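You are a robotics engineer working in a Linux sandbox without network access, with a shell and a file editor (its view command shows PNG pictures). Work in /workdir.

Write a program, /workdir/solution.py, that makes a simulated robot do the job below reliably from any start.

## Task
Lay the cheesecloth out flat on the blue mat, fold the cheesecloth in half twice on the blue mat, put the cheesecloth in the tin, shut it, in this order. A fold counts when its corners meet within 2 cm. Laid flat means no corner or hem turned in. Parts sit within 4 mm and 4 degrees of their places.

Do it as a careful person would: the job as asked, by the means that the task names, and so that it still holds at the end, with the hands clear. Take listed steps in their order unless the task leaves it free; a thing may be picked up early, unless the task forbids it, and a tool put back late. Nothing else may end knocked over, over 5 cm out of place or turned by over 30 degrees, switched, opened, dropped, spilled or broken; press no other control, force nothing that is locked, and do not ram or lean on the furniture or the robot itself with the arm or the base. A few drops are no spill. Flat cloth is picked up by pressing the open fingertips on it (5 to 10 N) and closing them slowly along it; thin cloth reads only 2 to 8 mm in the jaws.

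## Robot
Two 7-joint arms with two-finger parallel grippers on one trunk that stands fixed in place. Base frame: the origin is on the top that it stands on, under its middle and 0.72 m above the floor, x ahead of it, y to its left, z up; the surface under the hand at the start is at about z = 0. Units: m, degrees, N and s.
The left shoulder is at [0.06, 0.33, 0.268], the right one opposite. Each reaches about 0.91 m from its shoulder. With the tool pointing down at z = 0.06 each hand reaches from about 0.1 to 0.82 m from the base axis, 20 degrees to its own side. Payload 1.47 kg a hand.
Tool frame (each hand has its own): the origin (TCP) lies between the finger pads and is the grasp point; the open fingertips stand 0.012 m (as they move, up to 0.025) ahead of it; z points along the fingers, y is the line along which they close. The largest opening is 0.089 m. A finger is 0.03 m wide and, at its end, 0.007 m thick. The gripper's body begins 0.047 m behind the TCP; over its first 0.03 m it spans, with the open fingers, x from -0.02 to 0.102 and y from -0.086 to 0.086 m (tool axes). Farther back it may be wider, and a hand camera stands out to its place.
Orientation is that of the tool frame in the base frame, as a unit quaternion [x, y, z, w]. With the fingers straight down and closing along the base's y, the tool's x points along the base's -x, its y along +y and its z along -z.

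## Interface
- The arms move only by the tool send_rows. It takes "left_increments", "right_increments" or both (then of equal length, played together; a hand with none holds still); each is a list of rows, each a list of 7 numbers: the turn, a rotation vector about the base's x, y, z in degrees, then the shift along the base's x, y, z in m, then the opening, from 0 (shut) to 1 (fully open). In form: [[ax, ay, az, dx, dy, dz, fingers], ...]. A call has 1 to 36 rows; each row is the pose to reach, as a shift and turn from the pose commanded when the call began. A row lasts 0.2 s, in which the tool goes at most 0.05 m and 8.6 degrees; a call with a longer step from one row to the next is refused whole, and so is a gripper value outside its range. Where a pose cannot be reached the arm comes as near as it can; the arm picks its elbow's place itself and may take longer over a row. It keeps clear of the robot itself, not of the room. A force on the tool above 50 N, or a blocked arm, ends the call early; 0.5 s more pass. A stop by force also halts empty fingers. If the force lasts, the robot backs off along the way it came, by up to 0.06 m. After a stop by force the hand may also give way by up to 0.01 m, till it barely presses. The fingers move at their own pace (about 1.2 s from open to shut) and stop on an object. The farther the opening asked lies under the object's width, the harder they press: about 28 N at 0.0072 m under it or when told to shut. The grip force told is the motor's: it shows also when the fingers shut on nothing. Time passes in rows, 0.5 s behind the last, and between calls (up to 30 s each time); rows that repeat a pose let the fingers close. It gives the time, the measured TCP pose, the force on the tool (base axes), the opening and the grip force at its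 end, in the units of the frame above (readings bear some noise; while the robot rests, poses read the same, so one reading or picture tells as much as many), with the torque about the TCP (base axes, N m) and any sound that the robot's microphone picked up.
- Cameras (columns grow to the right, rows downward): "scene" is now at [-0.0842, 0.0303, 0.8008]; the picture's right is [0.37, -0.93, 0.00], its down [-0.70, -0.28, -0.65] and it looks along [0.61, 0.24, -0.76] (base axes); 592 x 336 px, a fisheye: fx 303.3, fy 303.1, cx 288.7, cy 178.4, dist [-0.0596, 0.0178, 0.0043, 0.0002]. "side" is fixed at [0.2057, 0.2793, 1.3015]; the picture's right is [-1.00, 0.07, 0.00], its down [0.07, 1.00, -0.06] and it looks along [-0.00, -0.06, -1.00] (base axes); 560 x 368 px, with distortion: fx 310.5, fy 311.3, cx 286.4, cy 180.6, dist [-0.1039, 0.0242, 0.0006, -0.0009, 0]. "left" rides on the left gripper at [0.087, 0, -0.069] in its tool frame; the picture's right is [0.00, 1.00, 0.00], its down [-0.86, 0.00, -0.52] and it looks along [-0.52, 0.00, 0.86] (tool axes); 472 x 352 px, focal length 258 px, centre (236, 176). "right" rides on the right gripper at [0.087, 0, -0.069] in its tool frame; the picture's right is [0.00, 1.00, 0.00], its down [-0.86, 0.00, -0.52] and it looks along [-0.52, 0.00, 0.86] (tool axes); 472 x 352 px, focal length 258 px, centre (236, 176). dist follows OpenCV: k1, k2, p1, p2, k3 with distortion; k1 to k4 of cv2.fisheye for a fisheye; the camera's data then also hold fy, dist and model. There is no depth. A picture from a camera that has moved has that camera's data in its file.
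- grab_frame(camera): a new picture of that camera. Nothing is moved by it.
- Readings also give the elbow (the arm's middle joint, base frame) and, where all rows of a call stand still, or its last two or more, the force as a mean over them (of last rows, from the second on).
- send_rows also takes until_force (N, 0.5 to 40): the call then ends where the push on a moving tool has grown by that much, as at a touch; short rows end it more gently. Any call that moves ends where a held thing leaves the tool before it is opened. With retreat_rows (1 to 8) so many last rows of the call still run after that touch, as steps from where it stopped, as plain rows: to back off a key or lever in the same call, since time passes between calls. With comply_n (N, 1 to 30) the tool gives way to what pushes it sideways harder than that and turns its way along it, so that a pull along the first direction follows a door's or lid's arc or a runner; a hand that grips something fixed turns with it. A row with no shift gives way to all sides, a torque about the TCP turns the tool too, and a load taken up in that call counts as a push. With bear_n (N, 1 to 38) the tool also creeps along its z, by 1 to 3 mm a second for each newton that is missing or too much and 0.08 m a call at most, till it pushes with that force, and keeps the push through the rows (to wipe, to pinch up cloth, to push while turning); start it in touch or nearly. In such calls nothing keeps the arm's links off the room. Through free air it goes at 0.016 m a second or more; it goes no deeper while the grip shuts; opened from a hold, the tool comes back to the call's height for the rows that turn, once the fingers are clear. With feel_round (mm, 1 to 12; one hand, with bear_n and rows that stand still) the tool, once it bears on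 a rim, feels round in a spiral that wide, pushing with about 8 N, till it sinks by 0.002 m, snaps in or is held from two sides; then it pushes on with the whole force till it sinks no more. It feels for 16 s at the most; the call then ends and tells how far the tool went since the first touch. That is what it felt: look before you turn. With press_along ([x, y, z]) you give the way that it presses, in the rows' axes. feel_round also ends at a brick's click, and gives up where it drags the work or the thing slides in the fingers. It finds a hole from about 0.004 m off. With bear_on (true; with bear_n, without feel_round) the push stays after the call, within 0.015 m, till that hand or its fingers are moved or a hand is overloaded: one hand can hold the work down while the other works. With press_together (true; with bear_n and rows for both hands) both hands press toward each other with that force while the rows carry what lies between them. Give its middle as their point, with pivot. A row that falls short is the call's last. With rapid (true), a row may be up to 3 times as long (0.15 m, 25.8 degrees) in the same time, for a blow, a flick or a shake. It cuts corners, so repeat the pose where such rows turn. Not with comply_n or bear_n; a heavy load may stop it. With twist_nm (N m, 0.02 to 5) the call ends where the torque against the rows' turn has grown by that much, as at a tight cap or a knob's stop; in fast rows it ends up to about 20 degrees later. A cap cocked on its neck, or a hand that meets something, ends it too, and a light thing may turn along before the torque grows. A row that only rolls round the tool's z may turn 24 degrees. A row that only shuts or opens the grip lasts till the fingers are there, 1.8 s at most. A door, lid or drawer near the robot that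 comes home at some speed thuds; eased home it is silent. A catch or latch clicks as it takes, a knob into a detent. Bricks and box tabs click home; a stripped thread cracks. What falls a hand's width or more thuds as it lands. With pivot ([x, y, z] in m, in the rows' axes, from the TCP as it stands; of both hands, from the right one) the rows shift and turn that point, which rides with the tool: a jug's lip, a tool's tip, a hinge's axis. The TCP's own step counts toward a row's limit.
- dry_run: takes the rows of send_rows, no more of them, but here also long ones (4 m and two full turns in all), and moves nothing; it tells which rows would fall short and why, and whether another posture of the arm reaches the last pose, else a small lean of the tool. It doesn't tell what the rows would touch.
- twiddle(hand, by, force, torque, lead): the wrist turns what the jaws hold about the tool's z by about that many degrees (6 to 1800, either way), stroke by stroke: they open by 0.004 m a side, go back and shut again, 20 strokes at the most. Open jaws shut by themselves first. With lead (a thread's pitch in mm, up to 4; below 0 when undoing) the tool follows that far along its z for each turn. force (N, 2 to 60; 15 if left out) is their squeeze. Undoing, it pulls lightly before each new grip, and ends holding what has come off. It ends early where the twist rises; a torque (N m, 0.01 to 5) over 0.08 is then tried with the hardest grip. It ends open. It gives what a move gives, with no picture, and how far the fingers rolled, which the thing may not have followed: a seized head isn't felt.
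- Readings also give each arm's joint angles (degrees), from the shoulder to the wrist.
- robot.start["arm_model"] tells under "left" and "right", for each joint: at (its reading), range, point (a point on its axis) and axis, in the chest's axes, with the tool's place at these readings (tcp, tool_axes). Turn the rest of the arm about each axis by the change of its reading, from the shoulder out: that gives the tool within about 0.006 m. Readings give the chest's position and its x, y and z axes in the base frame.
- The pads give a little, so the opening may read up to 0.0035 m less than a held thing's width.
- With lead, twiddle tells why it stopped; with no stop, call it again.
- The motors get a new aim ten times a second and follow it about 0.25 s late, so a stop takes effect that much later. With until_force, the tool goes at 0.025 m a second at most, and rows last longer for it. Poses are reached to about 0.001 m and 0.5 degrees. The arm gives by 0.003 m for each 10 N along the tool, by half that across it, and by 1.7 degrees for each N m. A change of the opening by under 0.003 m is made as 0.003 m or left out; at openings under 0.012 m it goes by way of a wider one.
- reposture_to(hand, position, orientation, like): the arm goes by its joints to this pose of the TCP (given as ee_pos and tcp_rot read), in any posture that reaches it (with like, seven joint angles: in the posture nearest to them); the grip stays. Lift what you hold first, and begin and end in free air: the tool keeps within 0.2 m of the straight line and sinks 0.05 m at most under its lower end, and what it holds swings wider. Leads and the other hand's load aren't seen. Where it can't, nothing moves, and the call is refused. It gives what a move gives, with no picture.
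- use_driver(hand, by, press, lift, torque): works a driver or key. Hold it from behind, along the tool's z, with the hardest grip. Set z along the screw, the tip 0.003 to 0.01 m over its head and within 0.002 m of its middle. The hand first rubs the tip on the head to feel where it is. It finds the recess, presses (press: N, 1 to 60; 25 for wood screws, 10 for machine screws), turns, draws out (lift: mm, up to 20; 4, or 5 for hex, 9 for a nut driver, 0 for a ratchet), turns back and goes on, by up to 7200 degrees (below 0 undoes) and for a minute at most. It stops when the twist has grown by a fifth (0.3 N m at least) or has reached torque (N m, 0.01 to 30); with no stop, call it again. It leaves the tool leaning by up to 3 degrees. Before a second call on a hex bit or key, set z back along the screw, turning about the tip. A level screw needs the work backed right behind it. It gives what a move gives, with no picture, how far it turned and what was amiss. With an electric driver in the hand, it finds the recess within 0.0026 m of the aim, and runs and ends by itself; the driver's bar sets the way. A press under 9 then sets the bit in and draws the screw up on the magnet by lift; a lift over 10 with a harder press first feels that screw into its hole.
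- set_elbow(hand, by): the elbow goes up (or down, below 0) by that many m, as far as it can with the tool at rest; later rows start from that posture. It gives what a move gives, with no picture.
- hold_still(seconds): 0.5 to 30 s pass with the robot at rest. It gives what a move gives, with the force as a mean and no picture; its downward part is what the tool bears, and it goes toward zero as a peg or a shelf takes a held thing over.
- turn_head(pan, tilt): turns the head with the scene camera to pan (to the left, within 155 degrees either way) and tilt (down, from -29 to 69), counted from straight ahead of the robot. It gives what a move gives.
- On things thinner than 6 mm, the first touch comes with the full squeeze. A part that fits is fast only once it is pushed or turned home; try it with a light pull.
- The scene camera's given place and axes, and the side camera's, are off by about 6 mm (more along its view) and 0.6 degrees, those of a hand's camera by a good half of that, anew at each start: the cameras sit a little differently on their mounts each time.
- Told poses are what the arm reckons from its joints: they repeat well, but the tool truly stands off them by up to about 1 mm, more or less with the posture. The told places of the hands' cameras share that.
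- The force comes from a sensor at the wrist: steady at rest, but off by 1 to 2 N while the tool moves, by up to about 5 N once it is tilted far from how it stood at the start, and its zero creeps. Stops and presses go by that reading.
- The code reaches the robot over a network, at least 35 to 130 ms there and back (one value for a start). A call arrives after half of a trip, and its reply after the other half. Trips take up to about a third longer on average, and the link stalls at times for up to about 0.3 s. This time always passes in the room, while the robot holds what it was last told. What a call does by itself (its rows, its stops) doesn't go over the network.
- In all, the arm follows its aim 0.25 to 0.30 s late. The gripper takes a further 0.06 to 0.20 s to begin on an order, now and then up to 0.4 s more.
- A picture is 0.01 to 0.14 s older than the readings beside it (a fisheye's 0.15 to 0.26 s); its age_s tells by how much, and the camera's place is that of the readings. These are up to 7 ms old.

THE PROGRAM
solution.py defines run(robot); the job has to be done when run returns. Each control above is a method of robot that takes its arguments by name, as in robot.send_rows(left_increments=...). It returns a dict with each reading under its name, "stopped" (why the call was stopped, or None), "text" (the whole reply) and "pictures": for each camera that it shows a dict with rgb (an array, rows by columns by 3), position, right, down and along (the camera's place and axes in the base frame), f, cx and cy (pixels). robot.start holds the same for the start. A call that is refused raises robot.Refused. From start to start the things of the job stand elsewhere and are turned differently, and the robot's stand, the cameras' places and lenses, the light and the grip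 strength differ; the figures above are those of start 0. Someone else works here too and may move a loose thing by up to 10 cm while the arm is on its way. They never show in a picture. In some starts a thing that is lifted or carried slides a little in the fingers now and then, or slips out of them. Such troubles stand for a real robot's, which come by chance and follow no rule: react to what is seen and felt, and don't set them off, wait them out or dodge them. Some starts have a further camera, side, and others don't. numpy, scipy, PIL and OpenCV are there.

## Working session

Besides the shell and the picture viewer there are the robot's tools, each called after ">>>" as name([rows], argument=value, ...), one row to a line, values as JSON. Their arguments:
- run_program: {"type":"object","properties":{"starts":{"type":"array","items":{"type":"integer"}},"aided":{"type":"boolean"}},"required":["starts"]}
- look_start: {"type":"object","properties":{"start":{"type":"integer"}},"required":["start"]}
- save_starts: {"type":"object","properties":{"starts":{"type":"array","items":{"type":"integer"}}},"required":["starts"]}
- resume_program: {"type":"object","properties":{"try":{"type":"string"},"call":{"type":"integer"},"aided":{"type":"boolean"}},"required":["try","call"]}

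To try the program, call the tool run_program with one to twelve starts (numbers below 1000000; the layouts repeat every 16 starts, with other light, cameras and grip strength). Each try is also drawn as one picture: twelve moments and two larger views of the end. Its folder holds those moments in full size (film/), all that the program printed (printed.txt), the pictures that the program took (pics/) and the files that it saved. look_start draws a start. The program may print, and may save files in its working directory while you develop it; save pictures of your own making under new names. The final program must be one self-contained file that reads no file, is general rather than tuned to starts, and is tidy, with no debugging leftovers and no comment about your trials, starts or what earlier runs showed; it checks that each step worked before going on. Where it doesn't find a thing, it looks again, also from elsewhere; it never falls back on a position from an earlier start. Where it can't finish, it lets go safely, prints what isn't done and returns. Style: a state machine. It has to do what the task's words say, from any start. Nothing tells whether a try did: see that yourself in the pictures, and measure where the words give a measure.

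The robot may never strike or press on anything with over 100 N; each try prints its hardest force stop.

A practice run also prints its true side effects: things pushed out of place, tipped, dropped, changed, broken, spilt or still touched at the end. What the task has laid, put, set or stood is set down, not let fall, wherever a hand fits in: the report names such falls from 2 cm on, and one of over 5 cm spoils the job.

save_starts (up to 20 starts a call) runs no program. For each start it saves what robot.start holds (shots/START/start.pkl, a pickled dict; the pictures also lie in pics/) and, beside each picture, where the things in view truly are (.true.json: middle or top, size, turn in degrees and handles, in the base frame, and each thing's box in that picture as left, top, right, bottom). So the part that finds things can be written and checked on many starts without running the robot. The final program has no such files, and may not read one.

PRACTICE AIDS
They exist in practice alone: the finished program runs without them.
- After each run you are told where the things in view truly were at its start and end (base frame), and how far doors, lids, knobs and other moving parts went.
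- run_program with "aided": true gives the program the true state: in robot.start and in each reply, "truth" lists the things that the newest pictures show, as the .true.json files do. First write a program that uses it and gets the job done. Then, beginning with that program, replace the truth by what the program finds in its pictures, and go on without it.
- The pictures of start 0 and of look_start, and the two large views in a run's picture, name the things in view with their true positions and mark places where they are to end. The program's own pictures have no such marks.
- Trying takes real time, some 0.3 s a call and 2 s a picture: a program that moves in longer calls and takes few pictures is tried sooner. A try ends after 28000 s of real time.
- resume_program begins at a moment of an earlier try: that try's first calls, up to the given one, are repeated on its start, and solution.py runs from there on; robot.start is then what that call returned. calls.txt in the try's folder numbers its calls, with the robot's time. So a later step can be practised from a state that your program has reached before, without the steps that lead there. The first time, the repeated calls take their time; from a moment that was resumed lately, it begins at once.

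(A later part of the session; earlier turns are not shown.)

```bash
cd /workdir; sed -n 1,81p src/x11.py | cut -c1-220; echo; cat src/x16.py | cut -c1-220; for r in 036 038 039 040 041; do sh dev/res.sh $(ls -d runs/${r}_* | head -3) | cut -c1-130; done
```

```text
exec(open('/workdir/src/z_exp.py').read())
N = start_no()
def setup(job):
    job.MOST_SETBACKS = 3
    job.take_lid = lambda: None
    rec = job.recover
    def recover():
        return None if job.stage == HEAP and DONE else rec()
    job.recover = recover
DONE = []
def fold_twice(self):
    DONE.append(1); STATE[0] = 'fold_twice'; log(f"{self.body.now['time']:.1f} == fold_twice (stage 2; call {len(open('moves.txt').readlines())})")
    body, fingers, scene, box = self.body, self.fingers, self.scene, self.cloth.box()
    fast = N % 2; log('RES fold2 fast', fast); own('strip')
    along = unit(90 + wrap(box.yaw - 90, 180))
    ahead = unit(heading(along) - 90)
    right_end, left_end = self.cloth.rim(box.middle, -along), self.cloth.rim(box.middle, along)
    far, near = self.cloth.by_corner(right_end, -along, ahead, 0.017), self.cloth.by_corner(right_end, -along, -ahead, 0.012)
    target = self.cloth.by_corner(left_end, along, ahead, 0.017)
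    body.go('left', body.eased('left', [*(far + 0.2 * along), 0.1], -180))
    down = fingers.scoop({'left': Spot(far, along, -180, 90), 'right': Spot(near, along, 0, 90)}, 2, TAKE, {'right': 14 * ahead}); own('scooped')
    start, beside = down['left'].tips[:2], (down['right'].tips - down['left'].tips)[:2] @ ahead * ahead
    def at(place, z, left_pitch, right_pitch, opening=0.0):
        poses = {'left': Pose.tips_at([*place, z], down['left'].yaw, left_pitch * along - 4 * ahead),
                 'right': Pose.tips_at([*(place + beside), z + 0.005], down['right'].yaw, right_pitch * along + 13 * ahead)}
        return {h: pose.moved(pose.rot.apply([0, -SIDES[h] * opening * JAW / 2, 0])) for h, pose in poses.items()}
    self.cloth_at = target - 0.075 * along - 0.06 * ahead
    openings = np.array([0.15, 0.3, 0.45, 0.45])
    if fast:
        self.stage = FOLDED_TWICE
        landing = target - (TAKE + 0.001) * along
        st = [at(start + 0.015 * along, 0.035, 5, 8), at(start + 0.05 * along, 0.06, 0, 8), at((start + landing) / 2, 0.085, -8, 8), at(landing - 0.045 * along, 0.07, -10, 12), at(landing - 0.01 * along, 0.04, -6, 14), a
        rows = body.route({h: [s[h] for s in st] for h in HANDS}, 0.23, 38); n = len(rows['left'])
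        body.play({h: rows[h] + rows[h][-1:] + [at(landing, 0.014, 9 * o, 15 + 11 * o, o)[h] for o in openings] for h in HANDS}, dict.fromkeys(HANDS, np.r_[np.zeros(n + 1), openings]))
    else:
        fingers.check_layers(down, along); own('peek'); self.stage = FOLDED_TWICE
        fingers.carry(at((start + target - TAKE * along) / 2, 0.085, -10, 8), at(target - (TAKE + 0.05) * along, 0.07, -12, 12), speed=0.1)
        cloth = scene.cloth('left', scene.camera('left'))
        if cloth and length(cloth.by_corner(target, along, ahead, 0.017) - target) < 0.02:
            target = cloth.by_corner(target, along, ahead, 0.017)
        landing = target - (TAKE + 0.001) * along
        fingers.carry(at(landing - 0.01 * along, 0.04, -8, 14), at(landing, 0.014, 0, 15), speed=0.08, wait=1); own('land')
        body.play({h: [at(landing, 0.014, 9 * o, 15 + 11 * o, o)[h] for o in openings] for h in HANDS}, dict.fromkeys(HANDS, openings))
    own('open', True)
    body.move({'right': body.pose('right').moved(-0.02 * UP)}, speed=0.025, until_force=3); log('RES pin', body.pose('right').tips)
    body.move({'left': [at(p, 0.0095, 5, 0, 0.45)['left'] for p in (landing, target + 0.008 * along)]}, speed=0.04); own('swept')
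    press = at(target - 0.008 * along, 0.011, 5, 0, 0.45)['left']
    body.move({'left': [body.pose('left').moved(0.03 * UP), press.moved(0.03 * UP)]}); own('lifted', True)
    body.move({'left': press}, speed=0.08)
    body.call('send_rows', left_increments=[[0] * 6 + [0.45]] * 6, bear_n=8, bear_on=True)
    body.move({'right': [at(p, 0.011, 4, 22, 0.45)['right'] for p in (landing, target + 0.005 * along)]}, speed=0.04)
    body.call('hold_still', seconds=20)
    body.move({h: body.pose(h).moved(0.05 * UP) for h in HANDS}); own('pressed')
    body.move({'right': body.pose('right').moved([0, -0.25, 0.04])}, may_lean=True)
    return self.assess
def stow(self):
    STATE[0] = 'stow'; log(f"{self.body.now['time']:.1f} == stow (stage 3; call {len(open('moves.txt').readlines())})")
    body, fingers, scene, box = self.body, self.fingers, self.scene, self.cloth.box()
    tin = self.tin = scene.find_tin(self.tin)
    take = (0.03, 0.04, 0.035)[N % 3]; pitch = 25; log('RES stow', take)
    out, drop = unit(wrap(box.yaw, 90) + 45), CLOTH_SIDE / math.sqrt(2) + 0.005 - take
    down = fingers.scoop({'left': Spot(self.cloth.rim(box.corner_toward(out), out), -out, -225, heading(-out))}, 4, take); own('scooped')
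    fingers.check_layers(down, -out); own('peek')
    here, diagonal = down['left'], unit(tin.yaw + 45)
    def over_tin(offset, z):
        return {'left': body.eased('left', [*(tin.middle + diagonal * offset), z], here.yaw + wrap(heading(diagonal) - heading(out)), lean=-pitch * diagonal, spare=0.4)}
    fingers.carry({'left': body.eased('left', [*(here.tips[:2] - out * 0.1), drop + 0.08], here.yaw, lean=-pitch * out, spare=0.4)}, speed=0.1)
    fingers.carry(over_tin(-0.095, drop + 0.08), speed=0.12, wait=3); own('hang', True)
    body.call('hold_still', seconds=15)
    end = 0.095 - take
    fingers.carry(over_tin(-0.095, drop + 0.025), over_tin(-0.06, drop - 0.025), over_tin(end - 0.047, 0.075), over_tin(end - 0.012, 0.04), over_tin(end, 0.016), speed=0.08); own('land')
    fingers.unscoop(['left'], diagonal, 0.27)
    body.move({'left': body.pose('left').moved(0.05 * UP)}); own('freed', True)
    tips = np.array(truth(body, 'cheesecloth')['own_corners'])[:, :2].mean(0)
    press = Pose.tips_at([*(tips - 0.012 * diagonal), 0.014], body.pose('left').yaw)
    body.move({'left': press.moved(0.045 * UP)}, grips={'left': 0.0}, wait=2); body.move({'left': press}, speed=0.08)
    body.call('send_rows', left_increments=[[0] * 7] * 6, bear_n=8, bear_on=True)
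    body.call('hold_still', seconds=20)
    body.withdraw(['left']); own('pressed')
    return self.check_stowed
Job.fold_twice, Job.stow = fold_twice, stow

exec(open('/workdir/src/z_exp.py').read())
def shot(tag):
    b = JOB[0].body; r = b.robot.grab_frame(camera='scene'); cv2.imwrite(f's_{tag}.png', r['pictures']['scene']['rgb'][..., ::-1])
def fold_x(self, V):
    body, fingers, scene, box = self.body, self.fingers, self.scene, self.cloth.box()
    along = unit(90 + wrap(box.yaw - 90, 180))
    ahead, askew = unit(heading(along) - 90), unit(heading(along) + STRIP_SKEW)
    right_end, left_end = self.cloth.rim(box.middle, -along), self.cloth.rim(box.middle, along)
    far, near = (self.cloth.by_corner(right_end, -along, side, 0.012) for side in (ahead, -ahead))
    target = self.cloth.by_corner(left_end, along, ahead, 0.009)
    body.go('left', body.eased('left', [*(far + 0.2 * along), 0.1], -180))
    down = fingers.scoop({'left': Spot(far, askew, -180, 90), 'right': Spot(near, along, 0, 90)}, 2, STRIP_TAKE, {'right': 14 * ahead}); own('scooped')
    start, beside = down['left'].tips[:2], ((down['right'].tips - down['left'].tips)[:2] @ ahead + 0.006) * ahead
    onward = unit(heading(along) - STRIP_SKEW)
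    def at(place, z, left_pitch, right_pitch, opening=0.0):
        poses = {'left': Pose.tips_at([*place, z], down['left'].yaw - 2 * STRIP_SKEW, left_pitch * onward - 4 * ahead),
                 'right': Pose.tips_at([*(place + beside), z + 0.005], down['right'].yaw, right_pitch * along + 13 * ahead)}
        return {h: pose.moved(pose.rot.apply([0, -SIDES[h] * opening * JAW / 2, 0])) for h, pose in poses.items()}
    self.stage, self.cloth_at = FOLDED_TWICE, target - 0.075 * along - 0.06 * ahead
    landing = target - (STRIP_TAKE + 0.001) * onward; openings = np.array([0.15, 0.3, 0.45, 0.45])
    P = -45 if V == 'A' else 0
    fingers.carry({h: p.moved([*(0.005 * along), 0.02]) for h, p in down.items()}, {h: p.moved([*(0.04 * along), 0.055]) for h, p in down.items()}, speed=0.1)
    fingers.carry(at((start + landing) / 2, 0.085, P / 2 - 10, 8), at(landing - 0.05 * along, 0.07, P - 12, 12), speed=0.1)
    fingers.carry(at(landing - 0.01 * along, 0.04, P - 8, 14), at(landing, 0.016 if P else 0.014, P, 15), speed=0.08, wait=1); own('land')
    body.play({h: [at(landing, 0.016 if P else 0.014, P + 9 * o, 15 + 11 * o, o)[h] for o in openings] for h in HANDS}, dict.fromkeys(HANDS, openings)); own('open')
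    body.move({'right': [at(p, 0.011, 4, 22, 0.45)['right'] for p in (landing, landing + (STRIP_TAKE + 0.006) * along)]}, speed=0.04)
    if P: body.move({'left': body.pose('left').moved([*(0.03 * onward), 0.01])})
    body.move({h: body.pose(h).moved(0.05 * UP) for h in HANDS})
    body.move({'right': body.pose('right').moved([0, -0.25, 0.04])}, may_lean=True); own('up')
    yaw = down['left'].yaw - 2 * STRIP_SKEW
    def knead(back, out, shut, out2):
        pose = Pose.tips_at([*(target - back * onward), 0.012], yaw)
        body.move({'left': pose.moved(0.04 * UP)}, grips={'left': 0.0}, wait=2); body.move({'left': pose}, speed=0.05)
        fingers.rub({'left': -onward}, 0.0, out, 7); own('stroked')
        if shut is not None:
            fingers.rub({'left': -onward}, out, shut, 7); own('humped')
            fingers.rub({'left': -onward}, shut, out2, 5); own('restroked')
        body.move({'left': body.pose('left').moved(0.04 * UP)}); own('kneaded')
    if V == 'A': knead(0.06, 0.5, None, 0)
    if V == 'W': knead(0.06, 0.5, 0.0, 0.55)
    if V == 'X': knead(0.075, 0.6, 0.0, 0.66)
def stow_c(self, out0, take):
    body, fingers, scene, box = self.body, self.fingers, self.scene, self.cloth.box()
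    self.tin = Box(np.array(truth(body, 'blue mat')['top'][:2]) + [0.077, 0.34], 0, TIN_SIDE, TIN_SIDE)
    out, drop = unit(wrap(box.yaw, 90) + out0), CLOTH_SIDE / math.sqrt(2) + 0.005 - take
    down = fingers.scoop({'left': Spot(self.cloth.rim(box.corner_toward(out), out), -out, -180, heading(-out))}, 4, take); own('scooped')
    here = down['left']
    fingers.carry({'left': body.eased('left', [*(here.tips[:2] - out * 0.1), drop + 0.08], here.yaw)}, speed=0.1); own('lifted'); shot('lifted')
    def over_tin(offset, z, lean):
        diagonal, yaw = unit(self.tin.yaw + out0), here.yaw + wrap(self.tin.yaw + out0 - heading(out))
        return {'left': body.eased('left', [*(self.tin.middle + diagonal * offset), z], yaw, lean=-lean * diagonal, spare=0.4)}
    end, diagonal = 0.1 - take, unit(self.tin.yaw + out0)
    fingers.carry(over_tin(-0.095, drop + 0.08, 15), speed=0.12, wait=3); own('over')
    fingers.carry(*(over_tin(offset, z, 15) for offset, z in ((-0.095, drop + 0.025), (-0.06, drop - 0.025))), speed=0.08); own('touch')
    fingers.carry(*(over_tin(offset, z, 15) for offset, z in ((end - 0.047, 0.075), (end - 0.012, 0.04), (end, 0.016))), speed=0.08); own('land')
    fingers.unscoop(['left'], diagonal, 0.3); body.withdraw(['left']); own('freed')
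    scene.look('left', self.tin.middle, 0.3); own('end')
def _run(robot):
    job = self = resumed(robot, '037'); job.stage = FOLDED_ONCE; STATE[0] = 'x'
    job.body.call('turn_head', pan=25, tilt=55)
    V = 'WAX'[RUN % 3]; log('RES', V)
    try:
        job.cloth = job.find_cloth(); own('strip')
        fold_x(job, V)
        STATE[0] = 'assess'; job.cloth = job.find_cloth(); own('packet'); STATE[0] = 'x'
        stow_c(job, -135, 0.04)
    finally:
        os.system('sh /workdir/dev/res.sh . | cut -c1-130 >> printed.txt')
=== runs/036_start167
start z0.004 [[3,-2,1],[1,0,7],[-5,-6,18]] 2D 9 3D 20 g 0.0889 0.0889
on 8 -0.012 z0.003 [[2,-2,1],[1,0,2],[-2,-1,3]] 2D 4 3D 5 g 0.0 0.0889
on 8 -0.018 z0.004 [[3,-2,1],[1,1,2],[-2,-1,3]] 2D 5 3D 5 g 0.0 0.0889
on 8 -0.024 z0.004 [[3,-1,1],[1,1,3],[-2,-1,6]] 2D 5 3D 7 g 0.0 0.0889
up 8 1 z0.004 [[3,-2,1],[1,0,7],[-4,-5,18]] 2D 8 3D 19 g 0.0 0.0889
on 25 -0.012 z0.003 [[2,-2,1],[0,0,2],[-2,-1,3]] 2D 4 3D 5 g 0.0 0.0889
on 25 -0.018 z0.003 [[3,-2,1],[1,0,2],[-1,-3,3]] 2D 4 3D 5 g 0.0 0.0889
on 25 -0.024 z0.003 [[3,-2,1],[1,0,2],[-2,-3,3]] 2D 5 3D 5 g 0.0 0.0889
up 25 1 z0.004 [[3,-2,1],[1,1,7],[-3,-4,16]] 2D 6 3D 17 g 0.0 0.0889
on 36 -0.012 z0.003 [[3,-2,1],[1,0,1],[-1,-2,1]] 2D 4 3D 4 g 0.0 0.0889
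on 36 -0.018 z0.003 [[3,-2,0],[1,0,1],[-1,-2,1]] 2D 4 3D 4 g 0.0 0.0889
on 36 -0.024 z0.003 [[3,-2,1],[1,0,1],[-1,-2,1]] 2D 4 3D 4 g 0.0 0.0889
up 36 1 z0.004 [[3,-2,1],[1,0,8],[0,-2,13]] 2D 4 3D 13 g 0.0 0.0889
on 8 -0.014 z0.004 [[3,-2,1],[2,1,5],[1,0,7]] 2D 4 3D 7 g 0.0 0.0889
up 8 30 z0.004 [[3,-2,1],[1,0,8],[0,-2,14]] 2D 4 3D 14 g 0.0 0.0889
on 25 -0.014 z0.004 [[3,-2,1],[2,1,5],[1,0,7]] 2D 4 3D 7 g 0.0 0.0889
up 25 30 z0.004 [[3,-2,1],[1,0,8],[0,-2,14]] 2D 4 3D 14 g 0.0 0.0889
rest z0.004 [[3,-2,1],[1,0,8],[0,-2,14]] 2D 4 3D 14 g 0.0 0.0889
=== runs/038_start183
strip z0.004 [[12,-3,1],[13,-299,2],[7,-298,0]] 2D 299 3D 299 g 0.0888 0.0888
room 0.04929360845340408
scooped z0.004 [[11,-5,1],[0,-256,2],[-8,-254,0]] 2D 256 3D 256 g 0.0032 0.0888
=== runs/039_start183
W
strip z0.004 [[12,-3,1],[13,-299,2],[7,-298,0]] 2D 299 3D 299 g 0.0888 0.0888
scooped z0.004 [[12,-3,1],[-3,-259,2],[-13,-262,0]] 2D 262 3D 262 g 0.0044 0.0036
land z0.004 [[12,-4,1],[-6,-43,12],[-15,-39,8]] 2D 44 3D 45 g 0.0036 0.0032
open z0.004 [[12,-4,1],[-2,-4,28],[-16,-39,10]] 2D 45 3D 46 g 0.0396 0.0396
up z0.004 [[11,-6,1],[8,7,11],[-20,-23,13]] 2D 41 3D 41 g 0.0396 0.0396
stroked z0.004 [[11,-6,0],[9,8,11],[-9,-3,8]] 2D 21 3D 22 g 0.0449 0.0396
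humped z0.004 [[11,-6,1],[11,5,9],[-21,-32,11]] 2D 49 3D 49 g 0.0036 0.0396
restroked z0.004 [[12,-7,1],[12,5,10],[-9,0,2]] 2D 22 3D 23 g 0.0488 0.0396
kneaded z0.004 [[12,-6,1],[12,6,12],[-8,-6,16]] 2D 23 3D 25 g 0.0488 0.0396
packet z0.004 [[12,-6,1],[12,6,12],[-8,-6,16]] 2D 23 3D 25 g 0.0888 0.0888
scooped z0.004 [[11,-6,1],[11,6,12],[-9,-4,14]] 2D 22 3D 24 g 0.0036 0.0888
lifted z0.096 [[12,7,-2],[37,20,3],[46,24,10]] 2D 52 3D 53 g 0.0036 0.0888
over z0.095 [[11,15,-1],[36,31,6],[39,37,13]] 2D 54 3D 55 g 0.0036 0.0888
touch z0.005 [[4,26,0],[35,48,0],[37,54,4]] 2D 65 3D 66 g 0.0036 0.0888
land z0.005 [[2,38,0],[21,58,7],[23,54,16]] 2D 62 3D 62 g 0.0036 0.0888
freed z0.005 [[3,39,0],[23,59,7],[25,53,14]] 2D 63 3D 64 g 0.0268 0.0888
end z0.005 [[3,39,0],[23,59,7],[25,53,14]] 2D 63 3D 64 g 0.0888 0.0888
=== runs/040_start183
A
strip z0.004 [[12,-3,1],[13,-299,2],[7,-298,0]] 2D 299 3D 299 g 0.0888 0.0888
scooped z0.004 [[12,-3,1],[-2,-260,2],[-19,-266,0]] 2D 267 3D 267 g 0.0036 0.0032
land z0.004 [[11,-3,1],[-6,-35,13],[-23,-32,11]] 2D 45 3D 46 g 0.0032 0.0032
open z0.004 [[11,-3,3],[0,-29,34],[-17,-32,22]] 2D 40 3D 45 g 0.0404 0.0396
up z0.004 [[12,-2,1],[12,-10,14],[-13,-27,15]] 2D 35 3D 38 g 0.0412 0.0396
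stroked z0.004 [[11,-1,1],[11,-7,13],[-11,-24,14]] 2D 32 3D 34 g 0.042 0.0396
kneaded z0.004 [[12,-1,1],[12,-7,13],[-11,-25,14]] 2D 33 3D 36 g 0.0445 0.0396
packet z0.004 [[12,-1,1],[12,-7,13],[-11,-25,14]] 2D 33 3D 36 g 0.0884 0.0884
scooped z0.004 [[12,-1,1],[12,-6,12],[-11,-25,14]] 2D 33 3D 36 g 0.0036 0.0884
lifted z0.086 [[9,6,-3],[31,6,9],[40,13,22]] 2D 42 3D 47 g 0.0032 0.0884
over z0.088 [[10,8,-2],[32,3,10],[41,9,24]] 2D 42 3D 48 g 0.0032 0.0884
touch z0.005 [[13,15,0],[50,17,0],[52,25,9]] 2D 58 3D 58 g 0.0032 0.0884
land z0.005 [[7,22,0],[25,39,9],[21,36,23]] 2D 46 3D 48 g 0.0032 0.0884
freed z0.005 [[6,20,0],[26,39,4],[22,38,19]] 2D 47 3D 48 g 0.0268 0.0884
end z0.005 [[6,20,0],[26,39,4],[22,38,19]] 2D 47 3D 48 g 0.0888 0.0884
=== runs/041_start183
strip z0.004 [[12,-3,1],[13,-299,2],[7,-298,0]] 2D 299 3D 299 g 0.0888 0.0888
rub lr z0.004 [[12,-3,1],[10,-259,1],[2,-259,0]] 2D 259 3D 259 g 0.0036 0.004
carry z0.017 [[7,-1,6],[6,3,268],[-2,2,267]] 2D 9 3D 268 g 0.0029 0.004
carry z0.009 [[9,15,-5],[4,223,76],[-5,222,76]] 2D 223 3D 236 g 0.0029 0.004
carry z0.009 [[9,15,-5],[5,97,76],[-4,96,75]] 2D 97 3D 123 g 0.0029 0.004
carry z0.009 [[9,15,-5],[6,44,4],[-2,43,3]] 2D 44 3D 45 g 0.0029 0.004
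freed z0.011 [[9,15,-7],[9,29,1],[-6,19,-2]] 2D 30 3D 30 g 0.04 0.0396
folded z0.011 [[9,15,-7],[9,29,1],[-6,19,-2]] 2D 30 3D 30 g 0.04 0.0396
target [0.418  0.0768]
packet z0.011 [[9,15,-7],[9,29,1],[-6,19,-2]] 2D 30 3D 30 g 0.0884 0.0888
rub l z0.014 [[11,14,-8],[10,8,5],[7,9,-4]] 2D 18 3D 20 g 0.0036 0.0888
carry z0.257 [[30,-8,-79],[9,8,5],[8,8,-5]] 2D 31 3D 88 g 0.0036 0.0888
carry z0.277 [[92,-60,-222],[9,9,5],[9,9,-5]] 2D 110 3D 251 g 0.0036 0.0888
carry z0.279 [[89,-51,-226],[9,9,4],[9,9,-5]] 2D 103 3D 251 g 0.0036 0.0888
carry z0.255 [[71,-52,-232],[11,7,5],[7,10,-4]] 2D 89 3D 251 g 0.0036 0.0888
carry z0.025 [[29,1,-12],[10,7,5],[7,10,-4]] 2D 29 3D 31 g 0.0036 0.0888
freed z0.03 [[11,14,-16],[10,8,0],[7,10,-7]] 2D 18 3D 24 g 0.0237 0.0888
end z0.014 [[4,20,0],[7,11,2],[2,14,-2]] 2D 20 3D 20 g 0.0237 0.0888
```

```bash
cd /workdir; for n in 210 213 216 217 219; do echo == $n; grep -E "pic [0-9]+ stow|scoop|a layer" runs/043_start$n/log.txt | sed -n '1,12p' | cut -c1-170; done; cat dev/mont.py
```

```text
== 210
     scoop 0.004 left [0.4342 0.1278 0.0041]
     scoop 0.0044 right [0.3251 0.13   0.0073]
241.6 pic 19 stow own [[0.449, 0.374, 0.004], [0.453, 0.373, 0.006], [0.457, 0.382, 0.019], [0.45, 0.37, 0.02]] open 0.26 top 0.025
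246.4 pic 20 stow own [[0.449, 0.374, 0.004], [0.453, 0.373, 0.006], [0.457, 0.382, 0.019], [0.45, 0.37, 0.02]] open 0.26 top 0.025
     scoop 0.004 left [0.4205 0.3512 0.0051]
253.0 pic 21 stow own [[0.44, 0.368, 0.004], [0.391, 0.319, 0.053], [0.389, 0.328, 0.067], [0.395, 0.331, 0.091]] open 0.23 top 0.091
PRINT stow: a layer was missed
263.7 pic 23 stow own [[0.445, 0.371, 0.004], [0.437, 0.359, 0.005], [0.456, 0.382, 0.006], [0.457, 0.374, 0.025]] open 0.27 top 0.025
266.9 pic 24 stow own [[0.445, 0.371, 0.004], [0.437, 0.359, 0.005], [0.456, 0.382, 0.006], [0.457, 0.374, 0.025]] open 0.27 top 0.025
     scoop 0.0044 left [0.4189 0.35   0.0051]
274.4 pic 25 stow own [[0.391, 0.315, 0.052], [0.393, 0.314, 0.055], [0.394, 0.316, 0.059], [0.395, 0.329, 0.096]] open 0.19 top 0.096
280.9 pic 26 stow own [[0.302, 0.572, 0.265], [0.304, 0.569, 0.268], [0.304, 0.57, 0.272], [0.296, 0.574, 0.31]] open 0.1 top 0.31
== 213
     scoop 0.0044 left [0.44   0.1275 0.0047]
     scoop 0.0036 right [0.3294 0.1283 0.0075]
202.4 pic 19 stow own [[0.447, 0.379, 0.004], [0.452, 0.379, 0.005], [0.453, 0.405, 0.009], [0.455, 0.387, 0.019]] open 0.28 top 0.022
206.3 pic 20 stow own [[0.447, 0.379, 0.004], [0.452, 0.379, 0.005], [0.453, 0.405, 0.009], [0.455, 0.387, 0.019]] open 0.28 top 0.022
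     scoop 0.0068 left [0.4051 0.3527 0.0068]
213.0 pic 21 stow own [[0.446, 0.374, 0.004], [0.45, 0.318, 0.063], [0.446, 0.339, 0.063], [0.453, 0.31, 0.092]] open 0.22 top 0.092
PRINT stow: a layer was missed
223.6 pic 23 stow own [[0.449, 0.377, 0.004], [0.451, 0.379, 0.011], [0.456, 0.399, 0.004], [0.457, 0.391, 0.027]] open 0.27 top 0.028
226.6 pic 24 stow own [[0.449, 0.377, 0.004], [0.451, 0.379, 0.011], [0.456, 0.399, 0.004], [0.457, 0.391, 0.027]] open 0.27 top 0.028
     scoop 0.0088 left [0.4095 0.3489 0.0065]
233.2 pic 25 stow own [[0.447, 0.369, 0.004], [0.451, 0.316, 0.071], [0.446, 0.337, 0.058], [0.458, 0.337, 0.076]] open 0.23 top 0.087
PRINT stow: a layer was missed
== 216
     scoop 0.0047 left [0.4365 0.1325 0.0038]
     scoop 0.0047 right [0.3242 0.134  0.0076]
208.1 pic 18 stow own [[0.449, 0.376, 0.004], [0.452, 0.376, 0.006], [0.456, 0.394, 0.013], [0.452, 0.379, 0.021]] open 0.27 top 0.021
212.8 pic 19 stow own [[0.449, 0.376, 0.004], [0.452, 0.376, 0.006], [0.456, 0.394, 0.013], [0.452, 0.379, 0.021]] open 0.27 top 0.021
     scoop 0.0047 left [0.4189 0.3636 0.0051]
219.2 pic 20 stow own [[0.441, 0.37, 0.004], [0.399, 0.324, 0.063], [0.389, 0.337, 0.065], [0.398, 0.337, 0.093]] open 0.24 top 0.093
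PRINT stow: a layer was missed
229.6 pic 22 stow own [[0.449, 0.377, 0.004], [0.452, 0.37, 0.006], [0.454, 0.39, 0.004], [0.459, 0.384, 0.022]] open 0.27 top 0.022
232.8 pic 23 stow own [[0.449, 0.377, 0.004], [0.452, 0.37, 0.006], [0.454, 0.39, 0.004], [0.459, 0.384, 0.022]] open 0.27 top 0.022
     scoop 0.0047 left [0.4195 0.3591 0.0048]
240.2 pic 24 stow own [[0.395, 0.32, 0.055], [0.396, 0.319, 0.056], [0.389, 0.326, 0.054], [0.404, 0.327, 0.097]] open 0.19 top 0.097
246.6 pic 25 stow own [[0.304, 0.568, 0.267], [0.305, 0.566, 0.269], [0.299, 0.574, 0.266], [0.303, 0.565, 0.311]] open 0.11 top 0.311
== 217
     scoop 0.0048 left [0.4327 0.075  0.0037]
     scoop 0.0045 right [0.3354 0.0753 0.0079]
211.0 pic 18 stow own [[0.451, 0.318, 0.004], [0.451, 0.341, 0.004], [0.456, 0.351, 0.014], [0.447, 0.337, 0.024]] open 0.27 top 0.024
213.3 pic 19 stow own [[0.451, 0.318, 0.004], [0.451, 0.341, 0.004], [0.456, 0.351, 0.014], [0.447, 0.337, 0.024]] open 0.27 top 0.024
     scoop 0.007 left [0.4106 0.3023 0.0053]
219.9 pic 20 stow own [[0.455, 0.311, 0.008], [0.457, 0.277, 0.053], [0.458, 0.288, 0.069], [0.441, 0.261, 0.087]] open 0.22 top 0.087
PRINT stow: a layer was missed
231.7 pic 22 stow own [[0.454, 0.326, 0.004], [0.453, 0.331, 0.004], [0.461, 0.344, 0.008], [0.449, 0.326, 0.037]] open 0.26 top 0.037
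234.9 pic 23 stow own [[0.454, 0.326, 0.004], [0.453, 0.331, 0.004], [0.461, 0.344, 0.008], [0.449, 0.326, 0.037]] open 0.26 top 0.037
     scoop 0.0064 left [0.4114 0.2907 0.0052]
241.5 pic 24 stow own [[0.447, 0.257, 0.056], [0.449, 0.254, 0.065], [0.454, 0.262, 0.056], [0.434, 0.252, 0.103]] open 0.17 top 0.103
248.0 pic 25 stow own [[0.433, 0.5, 0.269], [0.435, 0.495, 0.276], [0.439, 0.505, 0.271], [0.421, 0.479, 0.311]] open 0.09 top 0.311
== 219
     scoop 0.0048 left [0.4412 0.0775 0.0043]
     scoop 0.0039 right [0.3276 0.0774 0.0077]
372.0 pic 27 stow own [[0.449, 0.321, 0.004], [0.456, 0.323, 0.02], [0.465, 0.337, 0.01], [0.457, 0.317, 0.004]] open 0.28 top 0.023
375.0 pic 28 stow own [[0.449, 0.321, 0.004], [0.456, 0.323, 0.02], [0.465, 0.337, 0.01], [0.457, 0.317, 0.004]] open 0.28 top 0.023
     scoop 0.0064 left [0.4092 0.2948 0.0058]
383.5 pic 29 stow own [[0.443, 0.314, 0.021], [0.44, 0.256, 0.097], [0.445, 0.28, 0.066], [0.444, 0.263, 0.059]] open 0.23 top 0.097
PRINT stow: a layer was missed
import sys, glob, pickle
from PIL import Image, ImageDraw
def mont(files, out, cols=3, scale=1.0):
    ims=[]
    for f in files:
        if f.endswith('.pkl'): im=Image.fromarray(pickle.load(open(f,'rb'))[0]['rgb'])
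        else: im=Image.open(f).convert('RGB')
        if scale!=1: im=im.resize((int(im.width*scale),int(im.height*scale)),Image.LANCZOS)
        ImageDraw.Draw(im).text((3,3),'/'.join(f.split('/')[-3:]).replace('runs/','').replace('pics/',''),fill=(255,0,0)); ims.append(im)
    w=max(i.width for i in ims); h=max(i.height for i in ims)
    cols=min(cols,len(ims))
    W=Image.new('RGB',(w*cols,h*((len(ims)+cols-1)//cols)))
    for i,im in enumerate(ims): W.paste(im,((i%cols)*w,(i//cols)*h))
    W.save(out)
if __name__=='__main__':
    mont(sys.argv[4:], sys.argv[1], int(sys.argv[2]), float(sys.argv[3]))
```

```bash
cd /workdir; cat src/z_resume.py; grep -E "==|calib" runs/035_start165/log.txt | cut -c1-200; grep -n -A3 -B3 "" runs/035_start165/calls.txt | sed -n '88,110p' | cut -c1-120
```

```text
import glob
def resumed(robot, tag):
    """fills in what a resumed start lacks; gives the saved calibration"""
    n = start_no(); first = pickle.load(open(f'/workdir/shots/{n if os.path.exists(f"/workdir/shots/{n}") else n % 16}/start.pkl', 'rb'))
    pk = {f: pickle.load(open(f, 'rb')) for f in sorted(glob.glob(f'/workdir/runs/{tag}_start{n}/p0*.pkl')) if 'survey' not in f}
    t = robot.start.get('time')
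    now = min((p[1] for p in pk.values()), key=lambda x: abs(x['time'] - t))
    for k, v in {**first, **now}.items(): robot.start.setdefault(k, v)
    job = Job(robot); s = job.scene
    for f, p in pk.items():
        h = f[:-4].split('_')[-1]; s.mount[h], s.wood[h], s.edge_x, (s.mat_low, s.mat_high) = p[2]['mount'], p[2]['wood'], p[2]['edge_x'], p[2]['mat']
    job.surveyed = True; job.body.elbow_limit = s.mat_high[0] - 0.58
    job.cloth_at = np.array(truth(job.body, 'cheesecloth')['centre'][:2]) if truth(job.body, 'cheesecloth') else (s.mat_low + s.mat_high) / 2
    return job
def spread(body):
    c = np.array(truth(body, 'cheesecloth')['own_corners']); d = np.linalg.norm(c[:, None] - c, axis=2).max()
    return f'spread {d*1e3:.0f} rel {((c - c[c[:, 2].argmin()]) * 1e3).round().astype(int).tolist()}'
0.0 == survey (stage 0; call 0)
     calib right (array([0.1345, 0.051 ]), array([0.5149, 0.4516])) [-0.5  0.9  5. ] [-0.23 -0.05 -0.09] wood -0.323 edge None
     calib left (array([0.1361, 0.0498]), array([0.5156, 0.4495])) [-5.4  3.1  2.3] [0.01 0.05 0.02] wood -0.344 edge 0.5494788905571149
31.4 == assess (stage 0; call 18)
39.0 == take_heap (stage 0; call 23)
56.0 == draw_out (stage 0; call 28)
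64.1 == take_trailing_corner (stage 0; call 30)
83.1 == halve (stage 0; call 38)
92.3 == take_side_corner (stage 0; call 42)
107.5 == lay (stage 0; call 48)
126.5 == assess (stage 1; call 55)
130.7 == fold_once (stage 1; call 58)
164.8 == assess (stage 2; call 71)
173.8 == fold_twice (stage 2; call 76)
230.5 == assess (stage 3; call 102)
236.5 == stow (stage 3; call 106)
286.1 == check_stowed (stage 3; call 129)
288.6 == take_lid (stage 4; call 132)
300.5 == shut (stage 4; call 142)
309.8 == check_shut (stage 4; call 146)
88:88 199.8 s send_rows
89:89 201.5 s send_rows
90:90 201.6 s grab_frame
91:91 204.1 s send_rows
92:92 204.2 s grab_frame
93:93 206.2 s send_rows
94:94 207.6 s send_rows
95:95 209.1 s send_rows
96:96 211.3 s send_rows
97:97 213.0 s send_rows
98:98 214.8 s send_rows
99:99 216.8 s send_rows
100:100 227.5 s hold_still
101:101 228.7 s send_rows
102:102 230.5 s send_rows
103:103 233.4 s reposture_to
104:104 235.0 s send_rows
105:105 236.5 s send_rows
106:106 236.6 s grab_frame
107:107 238.9 s send_rows
108:108 239.0 s grab_frame
109:109 240.9 s reposture_to
110:110 242.2 s send_rows
```

```bash
cd /workdir; ls; ls src; wc -l src/*.py; cat build.sh
```

```text
build.sh
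dev
pics
runs
shots
solution.py
src
src_011
src_018
src_020
src_029
src_034
src_036
src_040
src_042
start0
a_geo.py
b_body.py
c_see.py
d_job.py
x1.py
x10.py
x11.py
x12.py
x13.py
x14.py
x15.py
x16.py
x17.py
x18.py
x19.py
x2.py
x3.py
x4.py
x5.py
x6.py
x7.py
x8.py
x9.py
z_dev.py
z_exp.py
z_resume.py
   155 src/a_geo.py
   212 src/b_body.py
   462 src/c_see.py
   708 src/d_job.py
    67 src/x1.py
    47 src/x10.py
    81 src/x11.py
    31 src/x12.py
    20 src/x13.py
    19 src/x14.py
    56 src/x15.py
    68 src/x16.py
    15 src/x17.py
    18 src/x18.py
    18 src/x19.py
   110 src/x2.py
    95 src/x3.py
     6 src/x4.py
    47 src/x5.py
    30 src/x6.py
     6 src/x7.py
    41 src/x8.py
    42 src/x9.py
    71 src/z_dev.py
     9 src/z_exp.py
    18 src/z_resume.py
  2452 total
cat src/a_geo.py src/b_body.py src/c_see.py src/d_job.py src/z_dev.py src/$1.py > solution.py
```

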